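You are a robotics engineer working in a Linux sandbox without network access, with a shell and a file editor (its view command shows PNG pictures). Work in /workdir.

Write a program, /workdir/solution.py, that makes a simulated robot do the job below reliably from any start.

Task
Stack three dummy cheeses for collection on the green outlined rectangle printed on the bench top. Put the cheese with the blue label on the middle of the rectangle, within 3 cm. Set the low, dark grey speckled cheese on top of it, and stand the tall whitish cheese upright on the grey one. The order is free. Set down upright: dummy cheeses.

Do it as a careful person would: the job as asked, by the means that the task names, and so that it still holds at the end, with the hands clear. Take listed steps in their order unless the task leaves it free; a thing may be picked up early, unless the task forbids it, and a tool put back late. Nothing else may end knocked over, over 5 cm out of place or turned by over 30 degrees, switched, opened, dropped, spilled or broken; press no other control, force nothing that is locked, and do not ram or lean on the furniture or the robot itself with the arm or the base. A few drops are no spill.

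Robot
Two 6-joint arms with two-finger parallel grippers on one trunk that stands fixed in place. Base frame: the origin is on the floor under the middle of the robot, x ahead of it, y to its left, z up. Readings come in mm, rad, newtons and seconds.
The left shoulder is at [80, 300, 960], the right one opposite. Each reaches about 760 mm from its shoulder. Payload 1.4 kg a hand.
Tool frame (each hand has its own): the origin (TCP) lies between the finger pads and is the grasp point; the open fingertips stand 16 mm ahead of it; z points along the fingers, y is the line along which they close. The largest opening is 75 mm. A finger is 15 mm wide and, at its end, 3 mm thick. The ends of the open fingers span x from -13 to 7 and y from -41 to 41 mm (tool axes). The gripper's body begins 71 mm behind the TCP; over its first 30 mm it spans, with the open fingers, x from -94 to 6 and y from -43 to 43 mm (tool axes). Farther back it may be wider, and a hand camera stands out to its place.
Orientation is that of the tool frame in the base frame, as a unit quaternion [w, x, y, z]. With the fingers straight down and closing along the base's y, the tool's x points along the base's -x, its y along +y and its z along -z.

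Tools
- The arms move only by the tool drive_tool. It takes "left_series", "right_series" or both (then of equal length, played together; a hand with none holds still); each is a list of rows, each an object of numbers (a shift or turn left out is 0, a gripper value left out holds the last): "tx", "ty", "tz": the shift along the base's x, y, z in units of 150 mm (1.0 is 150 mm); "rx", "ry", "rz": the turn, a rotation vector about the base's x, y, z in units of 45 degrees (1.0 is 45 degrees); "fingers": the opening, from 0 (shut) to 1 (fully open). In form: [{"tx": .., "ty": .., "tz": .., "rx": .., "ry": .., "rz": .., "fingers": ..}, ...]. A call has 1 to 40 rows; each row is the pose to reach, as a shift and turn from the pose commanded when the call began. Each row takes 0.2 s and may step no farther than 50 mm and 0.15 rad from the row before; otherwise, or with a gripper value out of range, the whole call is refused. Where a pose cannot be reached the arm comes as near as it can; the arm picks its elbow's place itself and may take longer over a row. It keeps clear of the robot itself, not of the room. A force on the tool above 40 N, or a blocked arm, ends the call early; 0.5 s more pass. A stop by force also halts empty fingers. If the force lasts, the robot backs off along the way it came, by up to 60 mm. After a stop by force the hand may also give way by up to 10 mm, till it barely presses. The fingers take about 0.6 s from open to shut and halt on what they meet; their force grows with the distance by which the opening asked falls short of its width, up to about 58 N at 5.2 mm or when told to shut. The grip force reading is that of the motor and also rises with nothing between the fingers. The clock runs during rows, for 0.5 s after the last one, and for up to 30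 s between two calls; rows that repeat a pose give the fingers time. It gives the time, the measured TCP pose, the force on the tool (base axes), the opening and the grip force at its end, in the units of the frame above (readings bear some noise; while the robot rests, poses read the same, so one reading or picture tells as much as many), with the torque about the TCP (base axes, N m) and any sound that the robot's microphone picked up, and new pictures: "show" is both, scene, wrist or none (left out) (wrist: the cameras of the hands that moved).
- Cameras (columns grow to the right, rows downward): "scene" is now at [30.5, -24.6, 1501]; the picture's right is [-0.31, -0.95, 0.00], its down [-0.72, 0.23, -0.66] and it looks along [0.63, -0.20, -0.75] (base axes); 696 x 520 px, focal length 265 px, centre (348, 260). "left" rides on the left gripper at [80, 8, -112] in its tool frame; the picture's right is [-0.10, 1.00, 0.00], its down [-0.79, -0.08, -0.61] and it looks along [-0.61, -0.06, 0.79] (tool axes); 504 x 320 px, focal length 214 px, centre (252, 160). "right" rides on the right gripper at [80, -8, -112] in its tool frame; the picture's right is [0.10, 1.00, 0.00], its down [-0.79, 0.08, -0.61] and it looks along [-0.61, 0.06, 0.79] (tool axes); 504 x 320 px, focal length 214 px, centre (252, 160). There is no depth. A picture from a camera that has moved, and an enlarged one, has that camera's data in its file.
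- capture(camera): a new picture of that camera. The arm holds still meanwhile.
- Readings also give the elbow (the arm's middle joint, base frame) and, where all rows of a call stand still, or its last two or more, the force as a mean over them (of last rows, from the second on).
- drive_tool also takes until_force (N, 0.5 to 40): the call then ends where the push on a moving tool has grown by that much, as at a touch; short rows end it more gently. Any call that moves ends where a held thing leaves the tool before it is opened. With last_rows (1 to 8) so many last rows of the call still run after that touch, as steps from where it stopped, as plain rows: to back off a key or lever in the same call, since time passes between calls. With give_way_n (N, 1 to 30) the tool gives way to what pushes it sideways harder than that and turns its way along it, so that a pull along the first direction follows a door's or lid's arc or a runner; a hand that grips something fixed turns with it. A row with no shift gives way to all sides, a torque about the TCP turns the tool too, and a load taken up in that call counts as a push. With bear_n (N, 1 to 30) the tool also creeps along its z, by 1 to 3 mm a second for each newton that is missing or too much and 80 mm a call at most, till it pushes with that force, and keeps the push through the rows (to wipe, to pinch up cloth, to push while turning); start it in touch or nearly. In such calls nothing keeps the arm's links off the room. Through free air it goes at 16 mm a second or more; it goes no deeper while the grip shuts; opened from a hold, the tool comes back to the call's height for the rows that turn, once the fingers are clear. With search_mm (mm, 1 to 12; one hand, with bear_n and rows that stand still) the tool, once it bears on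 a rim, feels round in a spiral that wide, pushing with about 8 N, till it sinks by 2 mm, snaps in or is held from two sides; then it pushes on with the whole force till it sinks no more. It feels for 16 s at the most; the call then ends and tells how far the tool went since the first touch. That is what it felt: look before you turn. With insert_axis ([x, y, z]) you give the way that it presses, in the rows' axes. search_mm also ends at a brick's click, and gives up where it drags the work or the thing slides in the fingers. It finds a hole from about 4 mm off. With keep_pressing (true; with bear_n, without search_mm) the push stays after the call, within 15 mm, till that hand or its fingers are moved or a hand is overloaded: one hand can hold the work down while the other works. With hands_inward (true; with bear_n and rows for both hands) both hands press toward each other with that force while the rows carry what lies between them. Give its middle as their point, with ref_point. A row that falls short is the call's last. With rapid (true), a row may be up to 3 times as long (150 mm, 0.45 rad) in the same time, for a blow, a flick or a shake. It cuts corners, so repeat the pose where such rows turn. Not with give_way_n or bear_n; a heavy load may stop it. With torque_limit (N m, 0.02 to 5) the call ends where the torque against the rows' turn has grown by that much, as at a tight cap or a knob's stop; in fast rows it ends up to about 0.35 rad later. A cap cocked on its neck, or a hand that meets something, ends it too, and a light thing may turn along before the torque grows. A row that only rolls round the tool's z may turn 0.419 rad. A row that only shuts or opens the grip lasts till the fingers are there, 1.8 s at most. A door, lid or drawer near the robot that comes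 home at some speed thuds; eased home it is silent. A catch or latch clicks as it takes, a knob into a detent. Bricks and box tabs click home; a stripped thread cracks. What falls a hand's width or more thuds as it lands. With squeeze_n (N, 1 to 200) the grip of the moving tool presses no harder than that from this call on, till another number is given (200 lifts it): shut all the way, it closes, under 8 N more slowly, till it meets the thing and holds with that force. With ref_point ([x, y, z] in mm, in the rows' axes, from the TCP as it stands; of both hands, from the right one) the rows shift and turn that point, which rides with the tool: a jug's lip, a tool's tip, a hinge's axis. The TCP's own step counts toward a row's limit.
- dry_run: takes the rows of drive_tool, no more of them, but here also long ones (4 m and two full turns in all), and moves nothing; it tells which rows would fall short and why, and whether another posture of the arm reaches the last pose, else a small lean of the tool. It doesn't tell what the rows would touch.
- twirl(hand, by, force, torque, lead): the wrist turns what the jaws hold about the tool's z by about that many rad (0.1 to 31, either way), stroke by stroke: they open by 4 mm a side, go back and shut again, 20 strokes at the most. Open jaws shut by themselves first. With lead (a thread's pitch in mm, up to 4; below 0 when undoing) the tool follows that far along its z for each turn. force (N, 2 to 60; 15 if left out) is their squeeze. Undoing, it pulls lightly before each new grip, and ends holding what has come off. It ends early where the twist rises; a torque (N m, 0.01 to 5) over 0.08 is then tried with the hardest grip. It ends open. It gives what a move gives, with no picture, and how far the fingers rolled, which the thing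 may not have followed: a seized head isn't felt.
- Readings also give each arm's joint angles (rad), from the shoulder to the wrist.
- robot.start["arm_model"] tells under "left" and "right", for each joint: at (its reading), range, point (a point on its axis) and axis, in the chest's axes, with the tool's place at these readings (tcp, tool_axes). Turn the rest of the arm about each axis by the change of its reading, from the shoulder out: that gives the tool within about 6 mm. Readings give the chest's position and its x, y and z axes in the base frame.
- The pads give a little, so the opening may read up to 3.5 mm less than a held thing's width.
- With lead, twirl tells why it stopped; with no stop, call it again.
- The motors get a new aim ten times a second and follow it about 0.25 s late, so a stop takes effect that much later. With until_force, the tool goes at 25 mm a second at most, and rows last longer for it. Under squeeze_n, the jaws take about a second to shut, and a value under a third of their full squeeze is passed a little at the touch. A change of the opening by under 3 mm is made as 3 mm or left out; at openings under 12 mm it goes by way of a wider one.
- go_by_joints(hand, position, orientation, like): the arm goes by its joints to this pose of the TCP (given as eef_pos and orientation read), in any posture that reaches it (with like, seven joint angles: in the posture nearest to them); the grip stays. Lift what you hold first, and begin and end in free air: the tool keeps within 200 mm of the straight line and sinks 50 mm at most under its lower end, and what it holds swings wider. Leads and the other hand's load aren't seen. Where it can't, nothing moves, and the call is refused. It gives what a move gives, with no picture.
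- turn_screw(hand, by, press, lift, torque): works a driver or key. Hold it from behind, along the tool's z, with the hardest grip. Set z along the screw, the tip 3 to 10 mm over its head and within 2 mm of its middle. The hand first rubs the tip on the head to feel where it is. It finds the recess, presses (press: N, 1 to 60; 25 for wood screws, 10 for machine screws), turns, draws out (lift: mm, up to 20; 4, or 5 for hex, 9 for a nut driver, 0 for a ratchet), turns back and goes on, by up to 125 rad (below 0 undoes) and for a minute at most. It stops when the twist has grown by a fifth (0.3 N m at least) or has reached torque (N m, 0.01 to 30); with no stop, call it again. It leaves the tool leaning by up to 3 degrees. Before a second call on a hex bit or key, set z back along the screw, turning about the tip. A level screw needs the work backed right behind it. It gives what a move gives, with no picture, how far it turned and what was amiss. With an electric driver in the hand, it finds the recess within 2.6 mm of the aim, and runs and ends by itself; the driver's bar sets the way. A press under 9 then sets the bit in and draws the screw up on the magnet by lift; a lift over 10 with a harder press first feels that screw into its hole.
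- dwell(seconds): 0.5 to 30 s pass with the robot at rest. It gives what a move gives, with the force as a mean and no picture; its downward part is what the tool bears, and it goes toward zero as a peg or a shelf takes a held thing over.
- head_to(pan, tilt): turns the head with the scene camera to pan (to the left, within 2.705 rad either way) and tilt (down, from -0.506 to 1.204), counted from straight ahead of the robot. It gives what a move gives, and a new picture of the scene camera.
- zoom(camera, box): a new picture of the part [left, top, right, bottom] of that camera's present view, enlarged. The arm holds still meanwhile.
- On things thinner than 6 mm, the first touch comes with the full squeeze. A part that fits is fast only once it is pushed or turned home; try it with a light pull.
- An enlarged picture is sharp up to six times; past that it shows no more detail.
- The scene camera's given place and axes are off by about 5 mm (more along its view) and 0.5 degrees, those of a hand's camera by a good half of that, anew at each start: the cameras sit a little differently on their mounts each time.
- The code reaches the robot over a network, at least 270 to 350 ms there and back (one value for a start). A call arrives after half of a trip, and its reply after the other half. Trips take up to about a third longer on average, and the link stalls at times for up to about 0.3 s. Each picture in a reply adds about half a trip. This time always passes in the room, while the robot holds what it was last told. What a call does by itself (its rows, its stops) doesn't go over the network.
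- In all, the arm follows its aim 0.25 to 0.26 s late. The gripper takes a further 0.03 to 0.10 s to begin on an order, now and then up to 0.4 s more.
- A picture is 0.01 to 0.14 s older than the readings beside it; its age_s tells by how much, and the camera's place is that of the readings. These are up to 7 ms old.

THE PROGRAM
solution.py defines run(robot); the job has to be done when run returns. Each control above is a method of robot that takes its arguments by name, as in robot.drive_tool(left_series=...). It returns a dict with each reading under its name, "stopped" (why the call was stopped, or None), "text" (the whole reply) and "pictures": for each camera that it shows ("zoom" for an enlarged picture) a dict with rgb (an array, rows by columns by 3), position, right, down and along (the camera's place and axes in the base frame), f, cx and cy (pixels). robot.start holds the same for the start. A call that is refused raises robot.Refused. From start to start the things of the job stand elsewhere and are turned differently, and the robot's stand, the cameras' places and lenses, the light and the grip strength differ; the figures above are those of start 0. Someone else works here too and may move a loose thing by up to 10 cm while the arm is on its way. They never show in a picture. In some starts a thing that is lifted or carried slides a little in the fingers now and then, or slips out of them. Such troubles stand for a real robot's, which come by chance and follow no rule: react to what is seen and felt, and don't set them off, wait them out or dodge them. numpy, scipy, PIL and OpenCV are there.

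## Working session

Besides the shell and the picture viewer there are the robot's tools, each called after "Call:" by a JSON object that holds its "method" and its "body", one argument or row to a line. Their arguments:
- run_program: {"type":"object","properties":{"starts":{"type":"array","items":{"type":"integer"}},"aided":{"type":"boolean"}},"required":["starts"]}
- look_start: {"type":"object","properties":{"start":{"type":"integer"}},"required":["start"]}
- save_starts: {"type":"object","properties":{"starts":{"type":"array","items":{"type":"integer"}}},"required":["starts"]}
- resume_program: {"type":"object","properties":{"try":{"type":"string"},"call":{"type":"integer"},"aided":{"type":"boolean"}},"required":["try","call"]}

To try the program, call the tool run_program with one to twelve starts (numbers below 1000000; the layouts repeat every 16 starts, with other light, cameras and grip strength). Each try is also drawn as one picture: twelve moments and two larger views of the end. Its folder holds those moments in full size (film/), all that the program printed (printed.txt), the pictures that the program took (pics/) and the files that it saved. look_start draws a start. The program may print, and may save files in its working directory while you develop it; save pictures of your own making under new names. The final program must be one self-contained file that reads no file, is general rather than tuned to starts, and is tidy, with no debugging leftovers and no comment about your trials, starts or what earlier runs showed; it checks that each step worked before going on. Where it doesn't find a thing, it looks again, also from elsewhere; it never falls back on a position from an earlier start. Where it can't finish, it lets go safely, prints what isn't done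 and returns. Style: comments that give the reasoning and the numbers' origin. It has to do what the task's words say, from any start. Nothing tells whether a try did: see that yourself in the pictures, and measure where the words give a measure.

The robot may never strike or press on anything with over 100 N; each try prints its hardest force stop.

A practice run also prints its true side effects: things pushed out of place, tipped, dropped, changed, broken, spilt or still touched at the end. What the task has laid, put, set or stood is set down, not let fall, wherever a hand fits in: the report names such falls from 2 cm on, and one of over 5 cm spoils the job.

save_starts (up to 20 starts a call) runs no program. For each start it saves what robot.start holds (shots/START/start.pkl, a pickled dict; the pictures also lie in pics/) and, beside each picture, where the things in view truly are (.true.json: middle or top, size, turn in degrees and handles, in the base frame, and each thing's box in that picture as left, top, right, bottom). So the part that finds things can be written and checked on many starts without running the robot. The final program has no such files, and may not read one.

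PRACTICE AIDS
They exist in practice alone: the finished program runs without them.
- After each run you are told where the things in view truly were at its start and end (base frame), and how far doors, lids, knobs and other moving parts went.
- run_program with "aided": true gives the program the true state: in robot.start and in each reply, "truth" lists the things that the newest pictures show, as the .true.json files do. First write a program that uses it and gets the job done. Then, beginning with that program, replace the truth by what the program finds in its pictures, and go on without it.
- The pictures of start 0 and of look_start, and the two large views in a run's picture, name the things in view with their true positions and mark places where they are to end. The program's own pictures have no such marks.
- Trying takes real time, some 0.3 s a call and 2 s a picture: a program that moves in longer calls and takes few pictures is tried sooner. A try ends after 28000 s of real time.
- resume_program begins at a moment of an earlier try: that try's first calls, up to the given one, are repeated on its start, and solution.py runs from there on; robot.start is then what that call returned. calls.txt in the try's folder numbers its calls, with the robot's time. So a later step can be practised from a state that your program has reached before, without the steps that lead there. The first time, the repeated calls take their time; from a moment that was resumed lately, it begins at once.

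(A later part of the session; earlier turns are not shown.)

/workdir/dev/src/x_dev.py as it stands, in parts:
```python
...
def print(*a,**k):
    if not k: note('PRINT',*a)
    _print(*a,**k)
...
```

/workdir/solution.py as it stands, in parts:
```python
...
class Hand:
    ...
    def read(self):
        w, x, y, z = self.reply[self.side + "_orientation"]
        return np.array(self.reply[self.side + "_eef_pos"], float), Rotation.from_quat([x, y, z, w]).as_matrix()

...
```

```bash
cd /workdir/dev; cat mk.sh; cat src/x_dev.py; cat src/x_resume.py; cat src/x_scramble.py; cat t21.py; cat sum.sh
```

```text
#!/bin/sh
cd /workdir/dev/src
cat a_view.py b_cheese.py c_hand.py d_plan.py e_job.py > ../clean.py
if [ "$1" = dev ]; then cat ../clean.py x_dev.py $2 > /workdir/solution.py; else cp ../clean.py /workdir/solution.py; fi
python3 -c "import ast;ast.parse(open('/workdir/solution.py').read())" && wc -l /workdir/solution.py


# ===== development logging (not part of the final program)
import pickle, time
np.set_printoptions(suppress=True,precision=1,linewidth=200)
NAME={BLUE:'blue',GREY:'grey',TALL:'tall'}
class Spy:
    def __init__(s,r): s.r=r; s.start=r.start; s.Refused=r.Refused; s.truth={}; s.n=0; s.note(r.start)
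    def note(s,o):
        t=o.get('truth') or []
        if isinstance(t,dict): t=t.get('things',[])
        for th in t: s.truth[th['name']]=th
    def __getattr__(s,n):
        def f(**k):
            o=getattr(s.r,n)(**k); s.note(o); s.n+=1
            if o.get('stopped') or 'out of reach' in o['text'] or 'sound' in o['text']: note('STOP',o.get('stopped'),[l for l in o['text'].split('\n') if not l.startswith(('left_','right_','t:','chest','head','left joints','right joints'))])
            return o
        return f
    def T(s,n): return ([t for k,t in s.truth.items() if n in k and ('cheese' in k or 'mark' in k)] or [None])[0]
_out=open('notes.txt','w'); LOG=[]; G={}
def note(*a): print(G['r'].n,*a,file=_out,flush=True)
def true(k):
    r=G['r']; h=G['job'].head; g=r.T('green'); t=r.T(NAME[k])
    if not g or not t: return np.full(3,np.nan)
    dy=(np.arctan2(h.mark_axes[1,0],h.mark_axes[0,0])-np.radians(g['yaw'])+np.pi/2)%np.pi-np.pi/2
    return h.mark+turn(dy*UP)@(np.array(t['centre'])-g['top'])
def tilt(k): t=G['r'].T(NAME[k]); return t and t['tilt']
def rec(tag,view,**k):
    h=G['job'].head
    LOG.append(dict(tag=tag,n=G['r'].n,view=dict(view.__dict__,layers=None,rgb=view.rgb.astype(np.uint8)),true=h.mark is not None and {NAME[q]:true(q) for q in STACK},tilt={NAME[q]:tilt(q) for q in STACK},mark=(h.mark_axes,h.mark),**k))
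def wrap(cls,name,after=None,before=None):
    f=getattr(cls,name)
    def g(s,*a,**k):
        if before: before(s,*a)
        o=f(s,*a,**k)
        if after: after(s,o,*a)
        return o
    setattr(cls,name,g)
def rel(h,v): return v@turn(h.pose()[3]*UP)
wrap(Job,'__init__',lambda s,o,r:G.update(job=s))
wrap(Head,'look',lambda s,o,p:rec('head',o))
wrap(Hand,'look',lambda s,o,p:G.update(view=o))
def _sight(s,o,cs,others):
    rec('sight',G['view'],guess=[(NAME[c.kind],c.middle) for c in cs],others=[(NAME[c.kind],c.middle) for c in others])
    for c,g in zip(o,cs): note('   sight',NAME[c.kind],f'q{c.match:.2f}','vs guess',rel(s,c.middle-g.middle),'vs true',rel(s,c.middle-true(c.kind)),'vs tcp',rel(s,c.middle-s.tcp()),'tilt',tilt(c.kind))
wrap(Hand,'sight',_sight)
wrap(Hand,'calibrate',lambda s,o,*a:note(s.side,o,'twist',Rotation.from_matrix(s.twist).as_rotvec(degrees=True),'drift',s.drift,'mount',s.mount))
wrap(Hand,'follow',lambda s,o,p,*a:note('      to',np.atleast_2d(p)[-1,:3],'off',rel(s,s.tcp()-np.atleast_2d(p)[-1,:3]),'trim',rel(s,s.trim),'z',round(s.tcp()[2],1),'F',s.reply[s.side+'_ft_force'],s.opening()))
wrap(Hand,'fingers',lambda s,o,*a:note('   fingers',s.opening()))
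wrap(Hand,'touch_down',lambda s,o,p:note('   touched',round(s.tcp()[2]-p,1)),lambda s,p:note('   touch_down',round(p,1)))
wrap(Job,'survey',lambda s,o:note('SURVEY',round(time.process_time()),*[f"{NAME[k]} {c.middle-s.head.mark} q{c.match:.2f} err{c.middle-true(k)} t{tilt(k)}|" for k,c in s.cheeses.items()]))
wrap(Job,'transfer',None,lambda s,c,h,a,b:note('MOVE',NAME[c.kind],h.side,a[:3],np.degrees(a[3:]),b[:3],np.degrees(b[3:]),'reach',h.reach_left(np.array([a,b]))))
_print=print
def print(*a,**k):
    if not k: note('PRINT',*a)
    _print(*a,**k)
_run=run
def run(robot):
    G['r']=Spy(robot)
    try: _run(G['r'])
    finally: pickle.dump(LOG,open('log.pkl','wb'))

_run2=run
def run(robot):
    r=robot.dwell(seconds=.5)
    robot.start=dict(r,arm_model={'left': {'point': [[60.0, 300.0, -40.9]]}, 'right': {'point': [[60.0, -300.0, -40.9]]}})
    _run2(robot)

# dev only: first put two cheeses at awkward places
_next=Job.next_move
def _scramble(j):
    G['k']=G.get('k',0)+1
    if G['k']>2: return _next(j)
    rng=np.random.default_rng(int(j.head.mark[0]*1000)+G['k'])
    ahead=max([j.head.mark_axes[:,1],-j.head.mark_axes[:,1]],key=lambda a:a[0]); left=np.cross(UP,ahead)
    for _ in range(60):
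        c=j.cheeses[STACK[rng.integers(3)]]; o=j.others(c)[rng.integers(2)]
        if c.kind is G.get('kind'): continue
        p=j.head.mark+rng.choice([-46,-80,0,46])*ahead+rng.choice([70,70,30,105,140])*left if G['k']==1 else j.cheeses[G['kind']].middle+rng.uniform(64,78)*heading(rng.uniform(0,6.3))
        p[2]=c.middle[2]; r=p-j.head.mark
        if not(-82<r@ahead<80 and r@left>-70 and all(q.distance(p)>63 for q in j.others(c))): continue
        plan=plan_move(j.hands,c,p[None],np.zeros((0,3)),j.others(c),j.bench)
        if plan: G['kind']=c.kind; return c,*plan[0]
    return _next(j)
Job.next_move=_scramble
# replay the logged surveys
import sys
exec(open(sys.argv[1]).read())
from data import *
from multiprocessing import Pool
K=dict(blue=BLUE,grey=GREY,tall=TALL)
_cp=choose_piles; LAST=[0,0]; cv2.setNumThreads(1)
def choose_piles(p,e): LAST[:]=list(p),_cp(p,e); return LAST[1]
def one(f):
    L=[l for l in pickle.load(open(f,'rb')) if l['tag']=='head' and l['true']]
    S=[]
    for l in L:
        if S and l['n']==S[-1][-1]['n']+1: S[-1].append(l)
        else: S.append([l])
    out=[]
    for s in S:
        h=Head(None); h.mark_axes,h.mark=s[0]['mark']; V=[mkview(View,l['view']) for l in s]
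        h.overview=lambda:V[0]; it=iter(V[1:]); h.look=lambda p:next(it)
        try: c=h.cheeses([np.array([60.,300,0]),np.array([60.,-300,0])])
        except StopIteration: c=LAST[1]
        T=s[-1]['true']; N={v:k for k,v in K.items()}
        for p in LAST[0]:
            d=[min(np.linalg.norm(q.middle-T[k]) for k in K if (k=='tall')==(q.kind is TALL)) for q,_ in p]
            if max(d)>8: print('  false pile',f.split('/')[-2],s[0]['n'],[(N[q.kind],round(float(q.match),2),round(e)) for (q,_),e in zip(p,d)])
        if not c: print('FAIL',f,s[0]['n']); continue
        for k in K: out.append((c[K[k]].match,np.linalg.norm(c[K[k]].middle-s[-1]['true'][k]),f.split('/')[-2],s[0]['n'],k))
    return out
R=sum(Pool(2).map(one,sorted(glob.glob(f'/workdir/runs/{sys.argv[2]}/log.pkl'))),[])
print(len(R),'match',np.percentile([r[0] for r in R],[0,1,5,50]),'err',np.nanpercentile([r[1] for r in R],[50,95,99,100]))
print([(round(float(r[0]),2),*r[2:]) for r in sorted(R)[:6]])
print([(round(float(r[1]),1),*r[2:]) for r in sorted(R,key=lambda r:-r[1])[:4]])
#!/bin/sh
for d in "$@"; do echo "== $d"; grep -h "SURVEY\|MOVE\|PRINT\|STOP\|False" $d/notes.txt | sed 's/  */ /g; s/\[ /[/g; s/ \]/]/g; s/ err\[[^]]*\]//g; s/ t0//g' | cut -c1-170; done
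```

Call:
{"method": "run_program", "body": {
  "starts": [116,117,118,119,120,121,122,123,124,125,126,127]
}}

```text
start 116: the program ran to its end; ended at 216 s after 120 calls; force stops 0; side effects: none; picture: runs/024_start116/film.png
truly, at the start (base frame, mm): blue-labelled dummy cheese middle [579.0, 113.0, 948.0], turned 90.0 degrees; green pick-up mark top [565.0, -65.0, 930.0], turned -90.0 degrees; ash grey dummy cheese middle [495.0, 110.0, 947.0], turned -90.0 degrees; tall white dummy cheese middle [528.0, 223.0, 959.0], turned -161.0 degrees; top right drawer middle [629.0, 105.0, 798.0], slid to 0.0 (shut 0.0, open 380.0); second right drawer middle [629.0, 105.0, 649.0], slid to 0.0 (shut 0.0, open 380.0)
truly, at the end (base frame, mm): blue-labelled dummy cheese middle [564.0, -65.0, 948.0], turned 64.0 degrees; green pick-up mark top [565.0, -65.0, 930.0], turned -90.0 degrees; ash grey dummy cheese middle [564.0, -66.0, 983.0], turned -108.0 degrees; tall white dummy cheese middle [562.0, -66.0, 1029.0], turned 172.0 degrees; round dummy cheese middle [810.0, 235.0, 954.0], turned -90.0 degrees; pass tray middle [800.0, 190.0, 955.0], turned -90.0 degrees; top right drawer middle [629.0, 105.0, 798.0], slid to 0.0 (shut 0.0, open 380.0)
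truly, parts that move: top right drawer slides from 0 (shut) to 380 (open) mm: 0 at the start, 0 to 0 on the way, 0 at the end; second right drawer slides from 0 (shut) to 380 (open) mm: 0 at the start, 0 to 0 on the way, 0 at the end
Looking again, because the blue-labelled cheese is not where it was.

start 117: the program ran to its end; ended at 198 s after 107 calls; force stops 0; side effects: none; picture: runs/024_start117/film.png
truly, at the start (base frame, mm): blue-labelled dummy cheese middle [600.0, 69.0, 948.0], turned -90.0 degrees; green pick-up mark top [565.0, -65.0, 930.0], turned -90.0 degrees; ash grey dummy cheese middle [479.0, 78.0, 947.0], turned -75.0 degrees; tall white dummy cheese middle [550.0, 190.0, 959.0], turned -90.0 degrees; top right drawer middle [629.0, 105.0, 798.0], slid to 0.0 (shut 0.0, open 380.0); second right drawer middle [629.0, 105.0, 649.0], slid to 0.0 (shut 0.0, open 380.0)
truly, at the end (base frame, mm): blue-labelled dummy cheese middle [564.0, -63.0, 948.0], turned -83.0 degrees; green pick-up mark top [565.0, -65.0, 930.0], turned -90.0 degrees; ash grey dummy cheese middle [562.0, -65.0, 983.0], turned -92.0 degrees; tall white dummy cheese middle [561.0, -65.0, 1029.0], turned -114.0 degrees; round dummy cheese middle [810.0, 235.0, 954.0], turned -90.0 degrees; pass tray middle [800.0, 190.0, 955.0], turned -90.0 degrees; top right drawer middle [629.0, 105.0, 798.0], slid to 0.0 (shut 0.0, open 380.0); reject tray middle [800.0, -50.0, 955.0], turned -90.0 degrees
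truly, parts that move: top right drawer slides from 0 (shut) to 380 (open) mm: 0 at the start, 0 to 0 on the way, 0 at the end; second right drawer slides from 0 (shut) to 380 (open) mm: 0 at the start, 0 to 0 on the way, 0 at the end

start 118: the program ran to its end; ended at 193 s after 118 calls; force stops 0; side effects: none; picture: runs/024_start118/film.png
truly, at the start (base frame, mm): blue-labelled dummy cheese middle [511.0, -110.0, 948.0], turned 13.0 degrees; green pick-up mark top [565.0, -165.0, 930.0], turned -90.0 degrees; ash grey dummy cheese middle [532.0, 0.0, 947.0], turned -18.0 degrees; tall white dummy cheese middle [550.0, 90.0, 959.0], turned -90.0 degrees; top right drawer middle [629.0, 5.0, 798.0], slid to 0.0 (shut 0.0, open 380.0)
truly, at the end (base frame, mm): blue-labelled dummy cheese middle [564.0, -161.0, 948.0], turned 5.0 degrees; green pick-up mark top [565.0, -165.0, 930.0], turned -90.0 degrees; ash grey dummy cheese middle [562.0, -162.0, 983.0], turned -31.0 degrees; tall white dummy cheese middle [564.0, -162.0, 1029.0], turned -113.0 degrees; reject tray middle [800.0, -150.0, 955.0], turned -90.0 degrees; undersized dummy cheese middle [800.0, -110.0, 947.0], turned -90.0 degrees; round dummy cheese middle [810.0, 135.0, 954.0], turned -90.0 degrees; pass tray middle [800.0, 90.0, 955.0], turned -90.0 degrees; wire rack middle [835.0, 470.0, 936.0], turned -89.0 degrees
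truly, parts that move: top right drawer slides from 0 (shut) to 380 (open) mm: 0 at the start, 0 to 0 on the way, 0 at the end; second right drawer slides from 0 (shut) to 380 (open) mm: 0 at the start, 0 to 0 on the way, 0 at the end
Looking again, because the grey cheese is not where it was.

start 119: the program ran to its end; ended at 199 s after 114 calls; force stops 0; side effects: none; picture: runs/024_start119/film.png
truly, at the start (base frame, mm): blue-labelled dummy cheese middle [621.0, 34.0, 948.0], turned 35.0 degrees; green pick-up mark top [615.0, -115.0, 930.0], turned -90.0 degrees; ash grey dummy cheese middle [531.0, 32.0, 947.0], turned -171.0 degrees; tall white dummy cheese middle [594.0, 161.0, 959.0], turned 71.0 degrees; top right drawer middle [679.0, 55.0, 798.0], slid to 0.0 (shut 0.0, open 380.0); second right drawer middle [679.0, 55.0, 649.0], slid to 0.0 (shut 0.0, open 380.0)
truly, at the end (base frame, mm): blue-labelled dummy cheese middle [616.0, -113.0, 948.0], turned 23.0 degrees; green pick-up mark top [615.0, -115.0, 930.0], turned -90.0 degrees; ash grey dummy cheese middle [616.0, -114.0, 983.0], turned 173.0 degrees; tall white dummy cheese middle [617.0, -114.0, 1029.0], turned 52.0 degrees; round dummy cheese middle [860.0, 185.0, 954.0], turned -90.0 degrees
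truly, parts that move: top right drawer slides from 0 (shut) to 380 (open) mm: 0 at the start, 0 to 0 on the way, 0 at the end; second right drawer slides from 0 (shut) to 380 (open) mm: 0 at the start, 0 to 0 on the way, 0 at the end
Looking again, because the tall cheese is not where it was.

start 120: the program ran to its end; ended at 189 s after 107 calls; force stops 0; side effects: none; picture: runs/024_start120/film.png
truly, at the start (base frame, mm): blue-labelled dummy cheese middle [576.0, 68.0, 948.0], turned 101.0 degrees; green pick-up mark top [565.0, -65.0, 930.0], turned -90.0 degrees; ash grey dummy cheese middle [495.0, 110.0, 947.0], turned -90.0 degrees; tall white dummy cheese middle [521.0, 216.0, 959.0], turned -144.0 degrees; top right drawer middle [629.0, 105.0, 798.0], slid to 0.0 (shut 0.0, open 380.0); second right drawer middle [629.0, 105.0, 649.0], slid to 0.0 (shut 0.0, open 380.0)
truly, at the end (base frame, mm): blue-labelled dummy cheese middle [566.0, -61.0, 948.0], turned 70.0 degrees; green pick-up mark top [565.0, -65.0, 930.0], turned -90.0 degrees; ash grey dummy cheese middle [564.0, -64.0, 983.0], turned -109.0 degrees; tall white dummy cheese middle [564.0, -65.0, 1029.0], turned -170.0 degrees; round dummy cheese middle [810.0, 235.0, 954.0], turned -90.0 degrees; pass tray middle [800.0, 190.0, 955.0], turned -90.0 degrees; top right drawer middle [629.0, 105.0, 798.0], slid to 0.0 (shut 0.0, open 380.0); reject tray middle [800.0, -50.0, 955.0], turned -90.0 degrees
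truly, parts that move: top right drawer slides from 0 (shut) to 380 (open) mm: 0 at the start, 0 to 0 on the way, 0 at the end; second right drawer slides from 0 (shut) to 380 (open) mm: 0 at the start, 0 to 0 on the way, 0 at the end

start 121: the program ran to its end; ended at 183 s after 108 calls; force stops 0; side effects: none; picture: runs/024_start121/film.png
truly, at the start (base frame, mm): blue-labelled dummy cheese middle [557.0, -49.0, 948.0], turned -180.0 degrees; green pick-up mark top [565.0, -165.0, 930.0], turned -90.0 degrees; ash grey dummy cheese middle [476.0, -28.0, 947.0], turned 79.0 degrees; tall white dummy cheese middle [550.0, 90.0, 959.0], turned -90.0 degrees; top right drawer middle [629.0, 5.0, 798.0], slid to 0.0 (shut 0.0, open 380.0)
truly, at the end (base frame, mm): blue-labelled dummy cheese middle [564.0, -165.0, 948.0], turned 178.0 degrees; green pick-up mark top [565.0, -165.0, 930.0], turned -90.0 degrees; ash grey dummy cheese middle [562.0, -166.0, 983.0], turned 62.0 degrees; tall white dummy cheese middle [563.0, -166.0, 1029.0], turned -113.0 degrees; reject tray middle [800.0, -150.0, 955.0], turned -90.0 degrees; round dummy cheese middle [810.0, 135.0, 954.0], turned -90.0 degrees; undersized dummy cheese middle [800.0, -110.0, 947.0], turned -90.0 degrees; pass tray middle [800.0, 90.0, 955.0], turned -90.0 degrees; top right drawer middle [629.0, 5.0, 798.0], slid to 0.0 (shut 0.0, open 380.0); wire rack middle [835.0, 470.0, 936.0], turned -89.0 degrees
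truly, parts that move: top right drawer slides from 0 (shut) to 380 (open) mm: 0 at the start, 0 to 0 on the way, 0 at the end; second right drawer slides from 0 (shut) to 380 (open) mm: 0 at the start, 0 to 0 on the way, 0 at the end

start 122: the program ran to its end; ended at 179 s after 103 calls; force stops 0; side effects: none; picture: runs/024_start122/film.png
truly, at the start (base frame, mm): blue-labelled dummy cheese middle [608.0, 88.0, 948.0], turned 126.0 degrees; green pick-up mark top [565.0, -65.0, 930.0], turned -90.0 degrees; ash grey dummy cheese middle [503.0, 99.0, 947.0], turned -90.0 degrees; tall white dummy cheese middle [550.0, 190.0, 959.0], turned -90.0 degrees; top right drawer middle [629.0, 105.0, 798.0], slid to 0.0 (shut 0.0, open 380.0); second right drawer middle [629.0, 105.0, 649.0], slid to 0.0 (shut 0.0, open 380.0)
truly, at the end (base frame, mm): blue-labelled dummy cheese middle [565.0, -63.0, 948.0], turned 122.0 degrees; green pick-up mark top [565.0, -65.0, 930.0], turned -90.0 degrees; ash grey dummy cheese middle [565.0, -64.0, 983.0], turned -106.0 degrees; tall white dummy cheese middle [566.0, -64.0, 1029.0], turned -113.0 degrees; round dummy cheese middle [810.0, 235.0, 954.0], turned -90.0 degrees; pass tray middle [800.0, 190.0, 955.0], turned -90.0 degrees; top right drawer middle [629.0, 105.0, 798.0], slid to 0.0 (shut 0.0, open 380.0)
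truly, parts that move: top right drawer slides from 0 (shut) to 380 (open) mm: 0 at the start, 0 to 0 on the way, 0 at the end; second right drawer slides from 0 (shut) to 380 (open) mm: 0 at the start, 0 to 0 on the way, 0 at the end

start 123: the program ran to its end; ended at 194 s after 109 calls; force stops 0; side effects: none; picture: runs/024_start123/film.png
truly, at the start (base frame, mm): blue-labelled dummy cheese middle [580.0, 40.0, 948.0], turned -90.0 degrees; green pick-up mark top [565.0, -115.0, 930.0], turned -90.0 degrees; ash grey dummy cheese middle [487.0, 35.0, 947.0], turned 119.0 degrees; tall white dummy cheese middle [530.0, 161.0, 959.0], turned 116.0 degrees; top right drawer middle [629.0, 55.0, 798.0], slid to 0.0 (shut 0.0, open 380.0)
truly, at the end (base frame, mm): blue-labelled dummy cheese middle [562.0, -117.0, 948.0], turned -103.0 degrees; green pick-up mark top [565.0, -115.0, 930.0], turned -90.0 degrees; ash grey dummy cheese middle [561.0, -118.0, 983.0], turned 102.0 degrees; tall white dummy cheese middle [562.0, -118.0, 1029.0], turned 93.0 degrees; round dummy cheese middle [810.0, 185.0, 954.0], turned -90.0 degrees; pass tray middle [800.0, 140.0, 955.0], turned -90.0 degrees; top right drawer middle [629.0, 55.0, 798.0], slid to 0.0 (shut 0.0, open 380.0); reject tray middle [800.0, -100.0, 955.0], turned -90.0 degrees; undersized dummy cheese middle [800.0, -60.0, 947.0], turned -90.0 degrees
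truly, parts that move: top right drawer slides from 0 (shut) to 380 (open) mm: 0 at the start, 0 to 0 on the way, 0 at the end; second right drawer slides from 0 (shut) to 380 (open) mm: 0 at the start, 0 to 0 on the way, 0 at the end

start 124: the program ran to its end; ended at 188 s after 106 calls; force stops 0; side effects: none; picture: runs/024_start124/film.png
truly, at the start (base frame, mm): blue-labelled dummy cheese middle [595.0, -15.0, 948.0], turned 70.0 degrees; green pick-up mark top [565.0, -165.0, 930.0], turned -90.0 degrees; ash grey dummy cheese middle [481.0, -12.0, 947.0], turned -64.0 degrees; tall white dummy cheese middle [531.0, 112.0, 959.0], turned 142.0 degrees; top right drawer middle [629.0, 5.0, 798.0], slid to 0.0 (shut 0.0, open 380.0)
truly, at the end (base frame, mm): blue-labelled dummy cheese middle [569.0, -165.0, 948.0], turned 57.0 degrees; green pick-up mark top [565.0, -165.0, 930.0], turned -90.0 degrees; ash grey dummy cheese middle [572.0, -164.0, 983.0], turned -83.0 degrees; tall white dummy cheese middle [572.0, -164.0, 1029.0], turned 116.0 degrees; reject tray middle [800.0, -150.0, 955.0], turned -90.0 degrees; undersized dummy cheese middle [800.0, -110.0, 947.0], turned -90.0 degrees; round dummy cheese middle [810.0, 135.0, 954.0], turned -90.0 degrees; pass tray middle [800.0, 90.0, 955.0], turned -90.0 degrees; wire rack middle [835.0, 470.0, 936.0], turned -89.0 degrees; top right drawer middle [629.0, 5.0, 798.0], slid to 0.0 (shut 0.0, open 380.0)
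truly, parts that move: top right drawer slides from 0 (shut) to 380 (open) mm: 0 at the start, 0 to 0 on the way, 0 at the end; second right drawer slides from 0 (shut) to 380 (open) mm: 0 at the start, 0 to 0 on the way, 0 at the end

start 125: the program ran to its end; ended at 207 s after 116 calls; force stops 0; side effects: none; picture: runs/024_start125/film.png
truly, at the start (base frame, mm): blue-labelled dummy cheese middle [561.0, -35.0, 948.0], turned -79.0 degrees; green pick-up mark top [565.0, -165.0, 930.0], turned -90.0 degrees; ash grey dummy cheese middle [479.0, 18.0, 947.0], turned 95.0 degrees; tall white dummy cheese middle [550.0, 106.0, 959.0], turned -115.0 degrees; top right drawer middle [629.0, 5.0, 798.0], slid to 0.0 (shut 0.0, open 380.0)
truly, at the end (base frame, mm): blue-labelled dummy cheese middle [567.0, -164.0, 948.0], turned -82.0 degrees; green pick-up mark top [565.0, -165.0, 930.0], turned -90.0 degrees; ash grey dummy cheese middle [568.0, -164.0, 983.0], turned 73.0 degrees; tall white dummy cheese middle [567.0, -165.0, 1029.0], turned -140.0 degrees; reject tray middle [800.0, -150.0, 955.0], turned -90.0 degrees; round dummy cheese middle [810.0, 135.0, 954.0], turned -90.0 degrees; undersized dummy cheese middle [800.0, -110.0, 947.0], turned -90.0 degrees; pass tray middle [800.0, 90.0, 955.0], turned -90.0 degrees
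truly, parts that move: top right drawer slides from 0 (shut) to 380 (open) mm: 0 at the start, 0 to 0 on the way, 0 at the end; second right drawer slides from 0 (shut) to 380 (open) mm: 0 at the start, 0 to 0 on the way, 0 at the end
Looking again, because the blue-labelled cheese is not where it was.

start 126: the program ran to its end; ended at 224 s after 131 calls; force stops 0; side effects: grey cheese tipped; picture: runs/024_start126/film.png
truly, at the start (base frame, mm): blue-labelled dummy cheese middle [538.0, -76.0, 948.0], turned -159.0 degrees; green pick-up mark top [424.0, -163.0, 930.0], turned -135.0 degrees; ash grey dummy cheese middle [472.0, 4.0, 947.0], turned 63.0 degrees; tall white dummy cheese middle [594.0, 28.0, 959.0], turned -135.0 degrees; reject tray middle [601.0, -318.0, 955.0], turned -135.0 degrees; undersized dummy cheese middle [629.0, -290.0, 947.0], turned -135.0 degrees; top right drawer middle [590.0, -88.0, 798.0], slid to 0.0 (shut 0.0, open 380.0)
truly, at the end (base frame, mm): blue-labelled dummy cheese middle [424.0, -163.0, 948.0], turned -164.0 degrees; green pick-up mark top [424.0, -163.0, 930.0], turned -135.0 degrees; ash grey dummy cheese middle [419.0, -165.0, 983.0], turned -96.0 degrees; tall white dummy cheese middle [422.0, -162.0, 1029.0], turned -148.0 degrees; reject tray middle [601.0, -318.0, 955.0], turned -135.0 degrees; undersized dummy cheese middle [629.0, -290.0, 947.0], turned -135.0 degrees; pass tray middle [771.0, -149.0, 955.0], turned -135.0 degrees; top right drawer middle [590.0, -88.0, 798.0], slid to 0.0 (shut 0.0, open 380.0); round dummy cheese middle [810.0, -124.0, 954.0], turned -135.0 degrees; emergency stop middle [772.0, -567.0, 1023.0], slid to 0.0 (shut 0.0, open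 7.0); suction cup middle [877.0, -297.0, 949.0], turned -135.0 degrees; scan button middle [826.0, -522.0, 1000.0], slid to -0.0 (shut 0.0, open 4.0)
truly, parts that move: top right drawer slides from 0 (shut) to 380 (open) mm: 0 at the start, 0 to 0 on the way, 0 at the end; emergency stop slides from 0 (shut) to 7 (open) mm: 0 at the start, 0 to 0 on the way, 0 at the end; scan button slides from 0 (shut) to 4 (open) mm: -0 at the start, -0 to -0 on the way, -0 at the end; second right drawer slides from 0 (shut) to 380 (open) mm: 0 at the start, 0 to 0 on the way, 0 at the end
Looking again, because a move was stopped in row 7 (right hand): the held thing left the tool.

start 127: the program ran to its end; ended at 224 s after 132 calls; force stops 0; side effects: none; picture: runs/024_start127/film.png
truly, at the start (base frame, mm): blue-labelled dummy cheese middle [544.0, -27.0, 948.0], turned -6.0 degrees; green pick-up mark top [615.0, -115.0, 930.0], turned -90.0 degrees; ash grey dummy cheese middle [533.0, 60.0, 947.0], turned -90.0 degrees; tall white dummy cheese middle [588.0, 140.0, 959.0], turned -90.0 degrees; top right drawer middle [679.0, 55.0, 798.0], slid to 0.0 (shut 0.0, open 380.0); second right drawer middle [679.0, 55.0, 649.0], slid to 0.0 (shut 0.0, open 380.0)
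truly, at the end (base frame, mm): blue-labelled dummy cheese middle [617.0, -112.0, 948.0], turned -47.0 degrees; green pick-up mark top [615.0, -115.0, 930.0], turned -90.0 degrees; ash grey dummy cheese middle [614.0, -115.0, 983.0], turned -108.0 degrees; tall white dummy cheese middle [615.0, -115.0, 1029.0], turned -116.0 degrees; round dummy cheese middle [848.0, 185.0, 954.0], turned -90.0 degrees; pass tray middle [838.0, 140.0, 955.0], turned -90.0 degrees; top right drawer middle [679.0, 55.0, 798.0], slid to 0.0 (shut 0.0, open 380.0); reject tray middle [838.0, -100.0, 955.0], turned -90.0 degrees
truly, parts that move: top right drawer slides from 0 (shut) to 380 (open) mm: 0 at the start, 0 to 0 on the way, 0 at the end; second right drawer slides from 0 (shut) to 380 (open) mm: 0 at the start, 0 to 0 on the way, 0 at the end
```

```bash
cd /workdir; cat runs/024_start126/calls.txt | sed -n 45,90p | tr '\n' ';'; ls runs/024_start126/pics | grep png | tr '\n' ' '; cat dev/mont.py
```

```text
45 76.1 s drive_tool;46 79.1 s drive_tool;47 79.4 s zoom;48 80.0 s zoom;49 81.9 s zoom;50 83.9 s zoom;51 89.0 s drive_tool;52 89.3 s zoom;53 91.4 s drive_tool;54 93.0 s drive_tool;55 93.4 s zoom;56 95.4 s drive_tool;57 97.0 s drive_tool;58 98.5 s drive_tool;59 100.3 s drive_tool;60 102.0 s drive_tool;61 104.0 s drive_tool;62 105.4 s drive_tool;63 106.8 s drive_tool;64 109.1 s drive_tool;65 109.5 s zoom;66 112.4 s drive_tool;67 113.7 s drive_tool;68 116.3 s drive_tool;69 119.3 s drive_tool;70 119.7 s zoom;71 120.3 s zoom;72 121.9 s zoom;73 124.0 s zoom;74 128.9 s drive_tool;75 129.2 s zoom;76 131.3 s drive_tool;77 132.9 s drive_tool;78 133.2 s zoom;79 135.2 s drive_tool;80 136.8 s drive_tool;81 138.3 s drive_tool;82 140.2 s drive_tool;83 141.8 s drive_tool;84 143.4 s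 drive_tool;85 145.2 s drive_tool;86 145.5 s zoom;87 148.2 s drive_tool;88 148.5 s zoom;89 150.5 s drive_tool;90 152.0 s drive_tool;000_left.png 000_right.png 000_scene.png 001_scene.png 002_zoom.png 003_zoom.png 005_right.png 008_right.png 010_right.png 011_zoom.png 015_left.png 018_left.png 020_left.png 021_zoom.png 025_zoom.png 026_zoom.png 027_zoom.png 028_zoom.png 031_zoom.png 034_zoom.png 043_zoom.png 047_zoom.png 059_zoom.png 060_zoom.png 061_zoom.png 062_zoom.png 065_zoom.png 068_zoom.png 081_zoom.png 087_zoom.png 088_zoom.png 089_zoom.png 090_zoom.png 093_zoom.png 097_zoom.png 106_zoom.png 109_zoom.png 112_zoom.png 120_zoom.png 121_zoom.png 122_zoom.png 125_zoom.png 129_zoom.png 138_zoom.png 140_zoom.png 143_zoom.png 156_zoom.png 157_zoom.png 158_zoom.png import sys
from PIL import Image
def mont(files,out,cols=2,w=None):
    ims=[Image.open(f).convert('RGB') if isinstance(f,str) else Image.fromarray(f) for f in files]
    if w: ims=[i.resize((w,int(i.height*w/i.width)),Image.LANCZOS) for i in ims]
    W=max(i.width for i in ims); H=max(i.height for i in ims)
    rows=-(-len(ims)//cols)
    M=Image.new('RGB',(W*cols,H*rows))
    for k,i in enumerate(ims): M.paste(i,(W*(k%cols),H*(k//cols)))
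    M.save(out)
if __name__=='__main__':
    mont(sys.argv[4:],sys.argv[1],int(sys.argv[2]),int(sys.argv[3]) or None)
```

View /workdir/runs/024_start126/film.png

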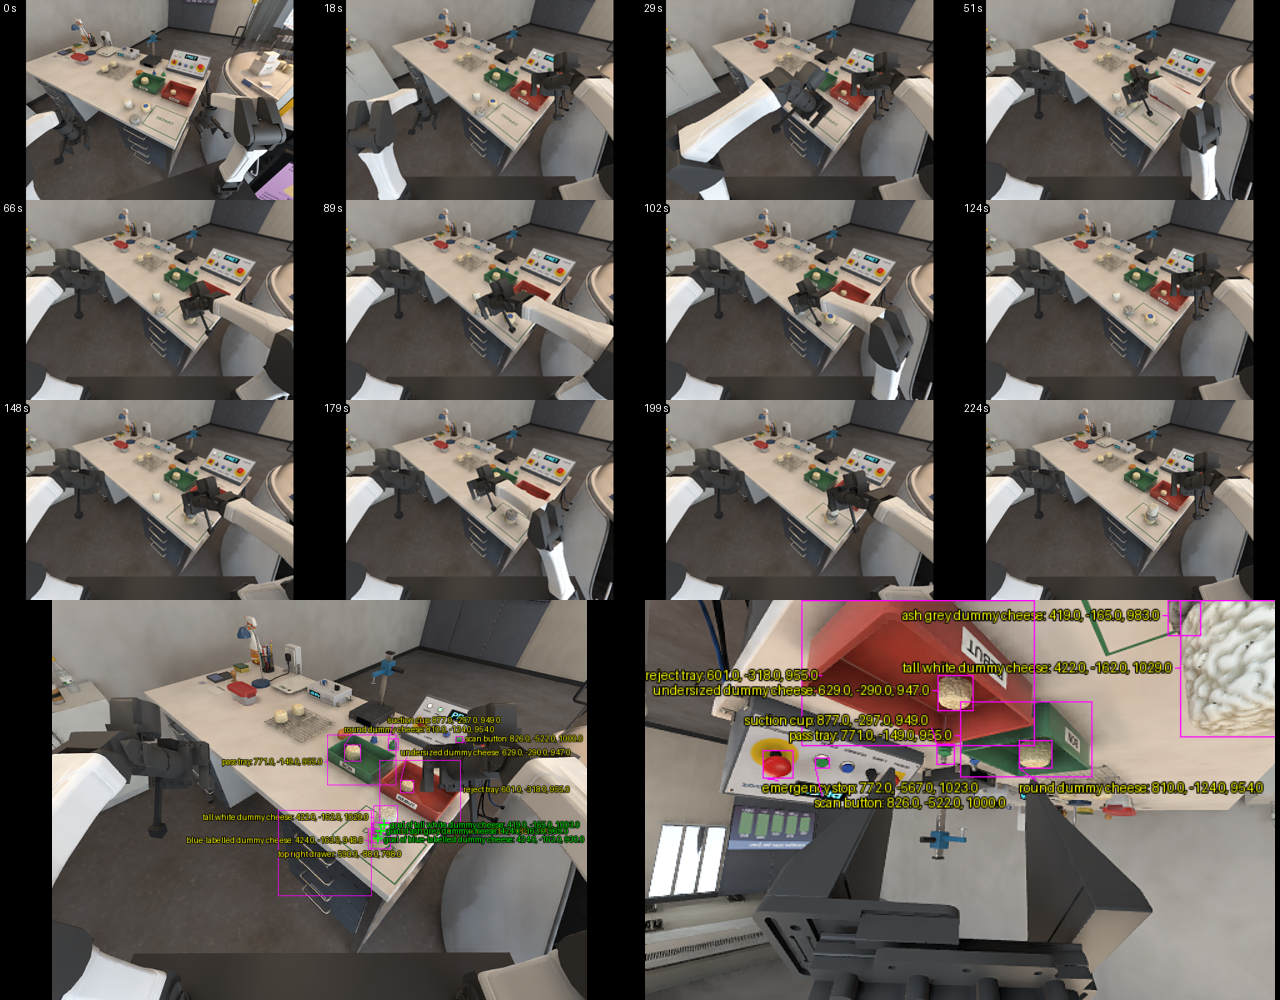

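```bash
cd /workdir/runs/024_start126/pics; python3 /workdir/dev/mont.py /workdir/pics/a.png 3 440 061_zoom.png 068_zoom.png 081_zoom.png 087_zoom.png 089_zoom.png 093_zoom.png 097_zoom.png 106_zoom.png 157_zoom.png
```

```text
(no output)
```

View /workdir/pics/a.png

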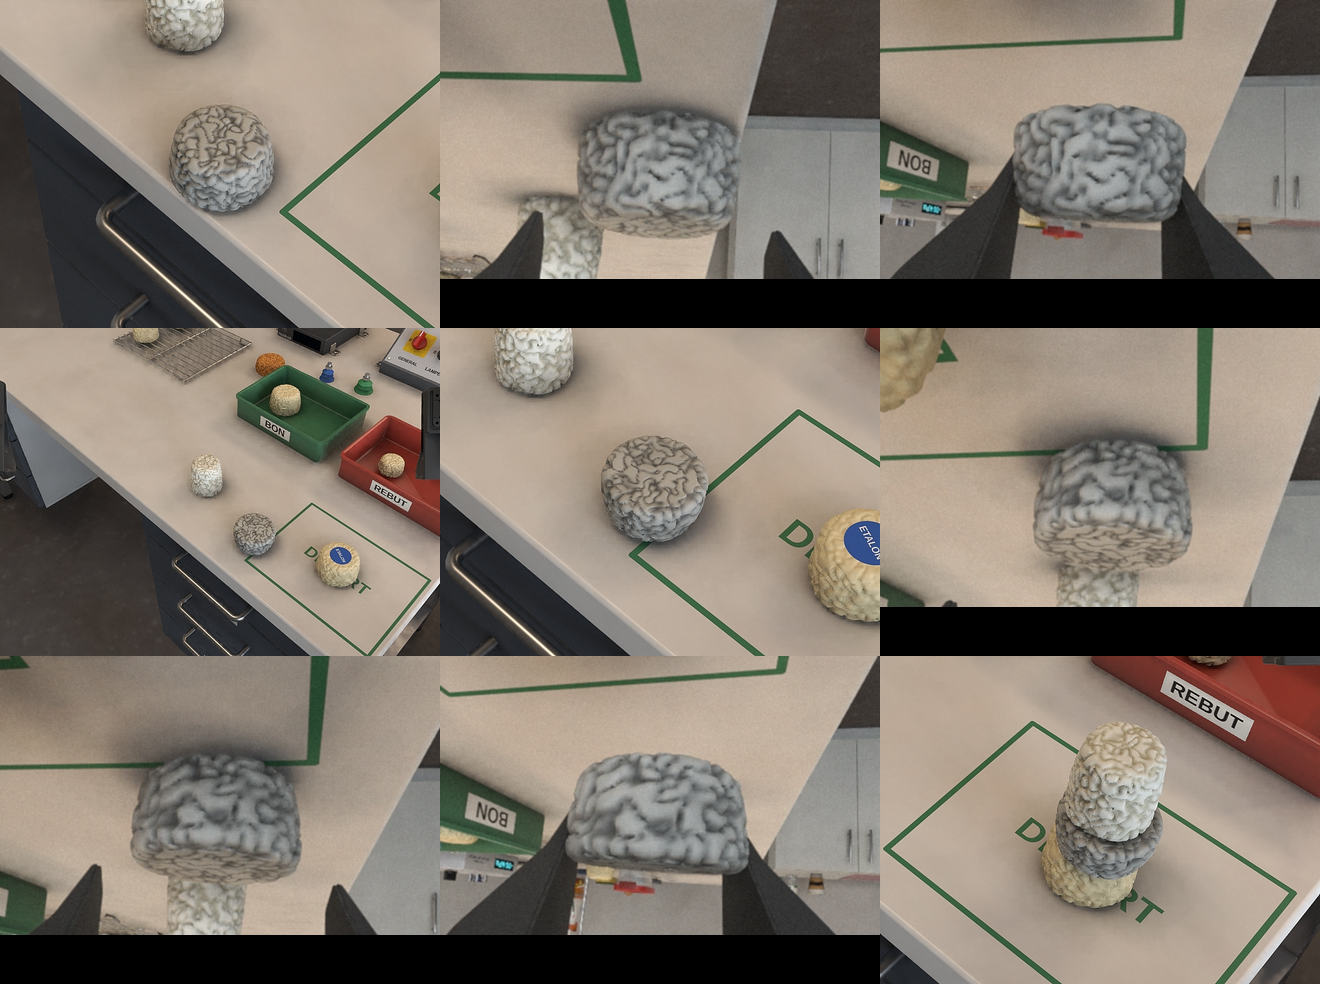

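```bash
cd /workdir/runs; for f in */notes.txt; do if grep -q "left the tool" $f; then echo "== $f  $(grep -h '^SQUEEZE' $(dirname $f)/solution.py | cut -c1-16)"; python3 - "$f" <<'E'
import sys,re
L=open(sys.argv[1]).read().split('\n')
mv=''
for i,l in enumerate(L):
    if ' MOVE ' in l: mv=' '.join(l.split()[2:4])
    if 'STOP' in l and 'left the tool' in l:
        z=[x for x in L[i+1:i+3] if ' to ' in x]
        s=[x for x in L[i+1:i+40] if 'SURVEY' in x][:1]
        k=mv.split()[0] if mv else ''
        ss=[p for p in (s[0].split('|') if s else []) if k in p]
        print('  ',mv,'|',re.sub(r'\s+',' ',l)[:40],'thud' if 'thud' in l else '','|',re.sub(r'\s+',' ',z[0])[:120] if z else '','|',re.sub(r'\s+',' ',ss[0])[-70:] if ss else '')
E
fi; done
```

```text
== 008_start14/notes.txt  SQUEEZE = 20.0  
== 009_start17/notes.txt  SQUEEZE = 20.0  
   grey right | 76 STOP stopped in row 7 (right hand): t  | 76 to [ 624.9 -108.8 1007.7] off [ 0.5 13.8 -10.1] trim [0. 0. 0.] z 997.7 F [0.7, 1.7, -2.1] 41.0 |  grey [-15.2 62.3 17. ] q0.61 err[-0.2 0.3 0. ] t0
== 009_start24/notes.txt  SQUEEZE = 20.0  
   grey right | 62 STOP stopped in row 4 (right hand): t  | 62 to [491.3 114.1 983.2] off [ 1.1 -0.8 2.2] trim [0. 0. 0.] z 985.4 F [-1.8, -1.2, -0.5] 52.2 |  grey [-62.7 168.9 17. ] q0.58 err[-0.5 0.6 0. ] t0
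== 009_start26/notes.txt  SQUEEZE = 20.0  
   grey right | 74 STOP stopped in row 8 (right hand): t  | 74 to [ 577. -73.2 1012.8] off [6.8 3.1 1.4] trim [0. 0. 0.] z 1014.3 F [8.4, 4.0, 4.5] 45.6 | 80 SURVEY 14 grey [-2.5 0.2 53. ] q0.53 err[1.5 0.2 0. ] t0
   tall left | 94 STOP stopped in row 5 (left hand): th  | 94 to [566.4 43.6 984.1] off [-22.8 72.7 20.6] trim [0. 0. 0.] z 1004.7 F [3.7, -1.3, 0.9] 29.6 |  tall [-16.4 192.9 29. ] q0.42 err[-0.3 0.8 0. ] t0
== 014_start17/notes.txt  SQUEEZE = 20.0  
   grey right | 51 STOP stopped in row 6 (right hand): t  | 51 to [606. -53.6 999.4] off [ 0.5 -0.8 1. ] trim [0. 0. 0.] z 1000.4 F [-9.6, -6.1, -4.9] 19.8 |  grey [-48.5 72.6 17. ] q0.27 err[-28.5 14.6 0. ] t0
   grey right | 74 STOP stopped in row 5 (right hand): t  | 74 to [600.3 -56.6 960.9] off [ 1.5 1.3 13.6] trim [0. 0. 0.] z 974.5 F [10.7, 8.6, 4.0] 23.8 |  grey [-48.3 72.5 17. ] q0.27 err[-31.3 6.5 0. ] t0
   tall right | 162 STOP stopped in row 5 (right hand):   | 162 to [ 602.1 -0.3 1053.4] off [ 2.7 6.9 -10.1] trim [0. 0. 0.] z 1043.3 F [11.0, 5.9, 5.9] 14.0 |  tall [-21.7 108.6 29. ] q0.45 err[0.3 0.6 0. ] t0
== 015_start34/notes.txt  SQUEEZE = 20.0  
   tall right | 172 STOP stopped in row 5 (right hand):   | 172 to [ 512.5 -247.1 977.4] off [ 1.1 -0.3 6.5] trim [0. 0. 0.] z 983.9 F [-2.9, -0.2, 0.2] 44.0 |  tall [-55.9 -77.5 29. ] q0.57 err[ 0.7 -0.3 0. ] t0
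== 015_start37/notes.txt  SQUEEZE = 20.0  
   tall left | 141 STOP stopped in row 8 (left hand): t  | 141 to [588.7 46.8 986.9] off [ 2.9 6.3 18.3] trim [0. 0. 0.] z 1005.2 F [-2.5, 0.8, -1.3] 18.5 |  tall [ 21.6 132.7 29. ] q0.47 err[-0.3 0.9 0. ] t0
== 015_start38/notes.txt  SQUEEZE = 20.0  
   tall right | 172 STOP stopped in row 9 (right hand):   | 172 to [ 630. -246.2 1059.8] off [-1.4 -0.1 15.3] trim [0. 0. 0.] z 1075.1 F [1.1, -0.3, 0.7] 18.3 |  tall [ 82.2 -46.7 29. ] q0.37 err[1.1 0.1 0. ] t0
== 015_start41/notes.txt  SQUEEZE = 20.0  
   grey right | 99 STOP stopped in row 5 (right hand): t  | 99 to [504.4 -63.1 970.4] off [3.9 3.4 6.9] trim [0. 0. 0.] z 977.3 F [2.4, 2.4, 1.0] 30.3 |  grey [-74.2 95.7 17. ] q0.47 err[0.5 0.5 0. ] t0
== 015_start46/notes.txt  SQUEEZE = 20.0  
   blue left | 91 STOP stopped in row 5 (left hand): th  | 91 to [ 477.6 -111.2 964.3] off [ 3.1 0.4 16.8] trim [0. 0. 0.] z 981.1 F [6.4, -5.6, 3.7] 40.7 |  blue [49.9 53.9 18. ] q0.55 err[ 1.3 -0.5 0. ] t0
== 018_start62/notes.txt  SQUEEZE = 20.0  
   grey right | 73 STOP stopped in row 4 (right hand): t  | 73 to [475. 1.4 966.1] off [ 4.5 -0.2 15.7] trim [0. 0. 0.] z 981.8 F [5.8, 4.1, 2.8] 24.1 | 78 SURVEY 37 grey [ 35.9 158.3 17. ] q0.49 err[-0.4 -0.6 0. ] t0
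== 019_start53/notes.txt  SQUEEZE = 20.0  
   grey left | 135 STOP stopped in row 5 (left hand): t  | 135 to [ 555.2 -56. 1014.8] off [-13.2 13.7 13.3] trim [0. 0. 0.] z 1028.1 F [-2.6, 2.6, -1.7] 27.4 | 141 SURVEY 58 grey [-25.5 61.3 17. ] q0.57 err[0.8 0.4 0. ] t0
   tall right | 183 STOP stopped in row 6 (right hand):   | 183 to [ 519.9 70.2 1060.6] off [ 1. 5.8 -6. ] trim [0. 0. 0.] z 1054.6 F [-1.2, -1.1, -1.2] 23.2 |  tall [-50.6 136.2 29. ] q0.50 err[-1. 0.4 0. ] t0
== 022_start69/notes.txt  SQUEEZE = 20.0  
   blue right | 47 STOP stopped in row 1 (right hand): t  | 47 to [568.4 -62.9 989.5] off [ 6.7 1.6 -4.9] trim [0. 0. 0.] z 984.6 F [6.5, 3.5, 2.2] 28.0 | 54 SURVEY 20 blue [-6.1 -0.9 18. ] q0.50 err[-0.1 0.1 0. ] t0
```

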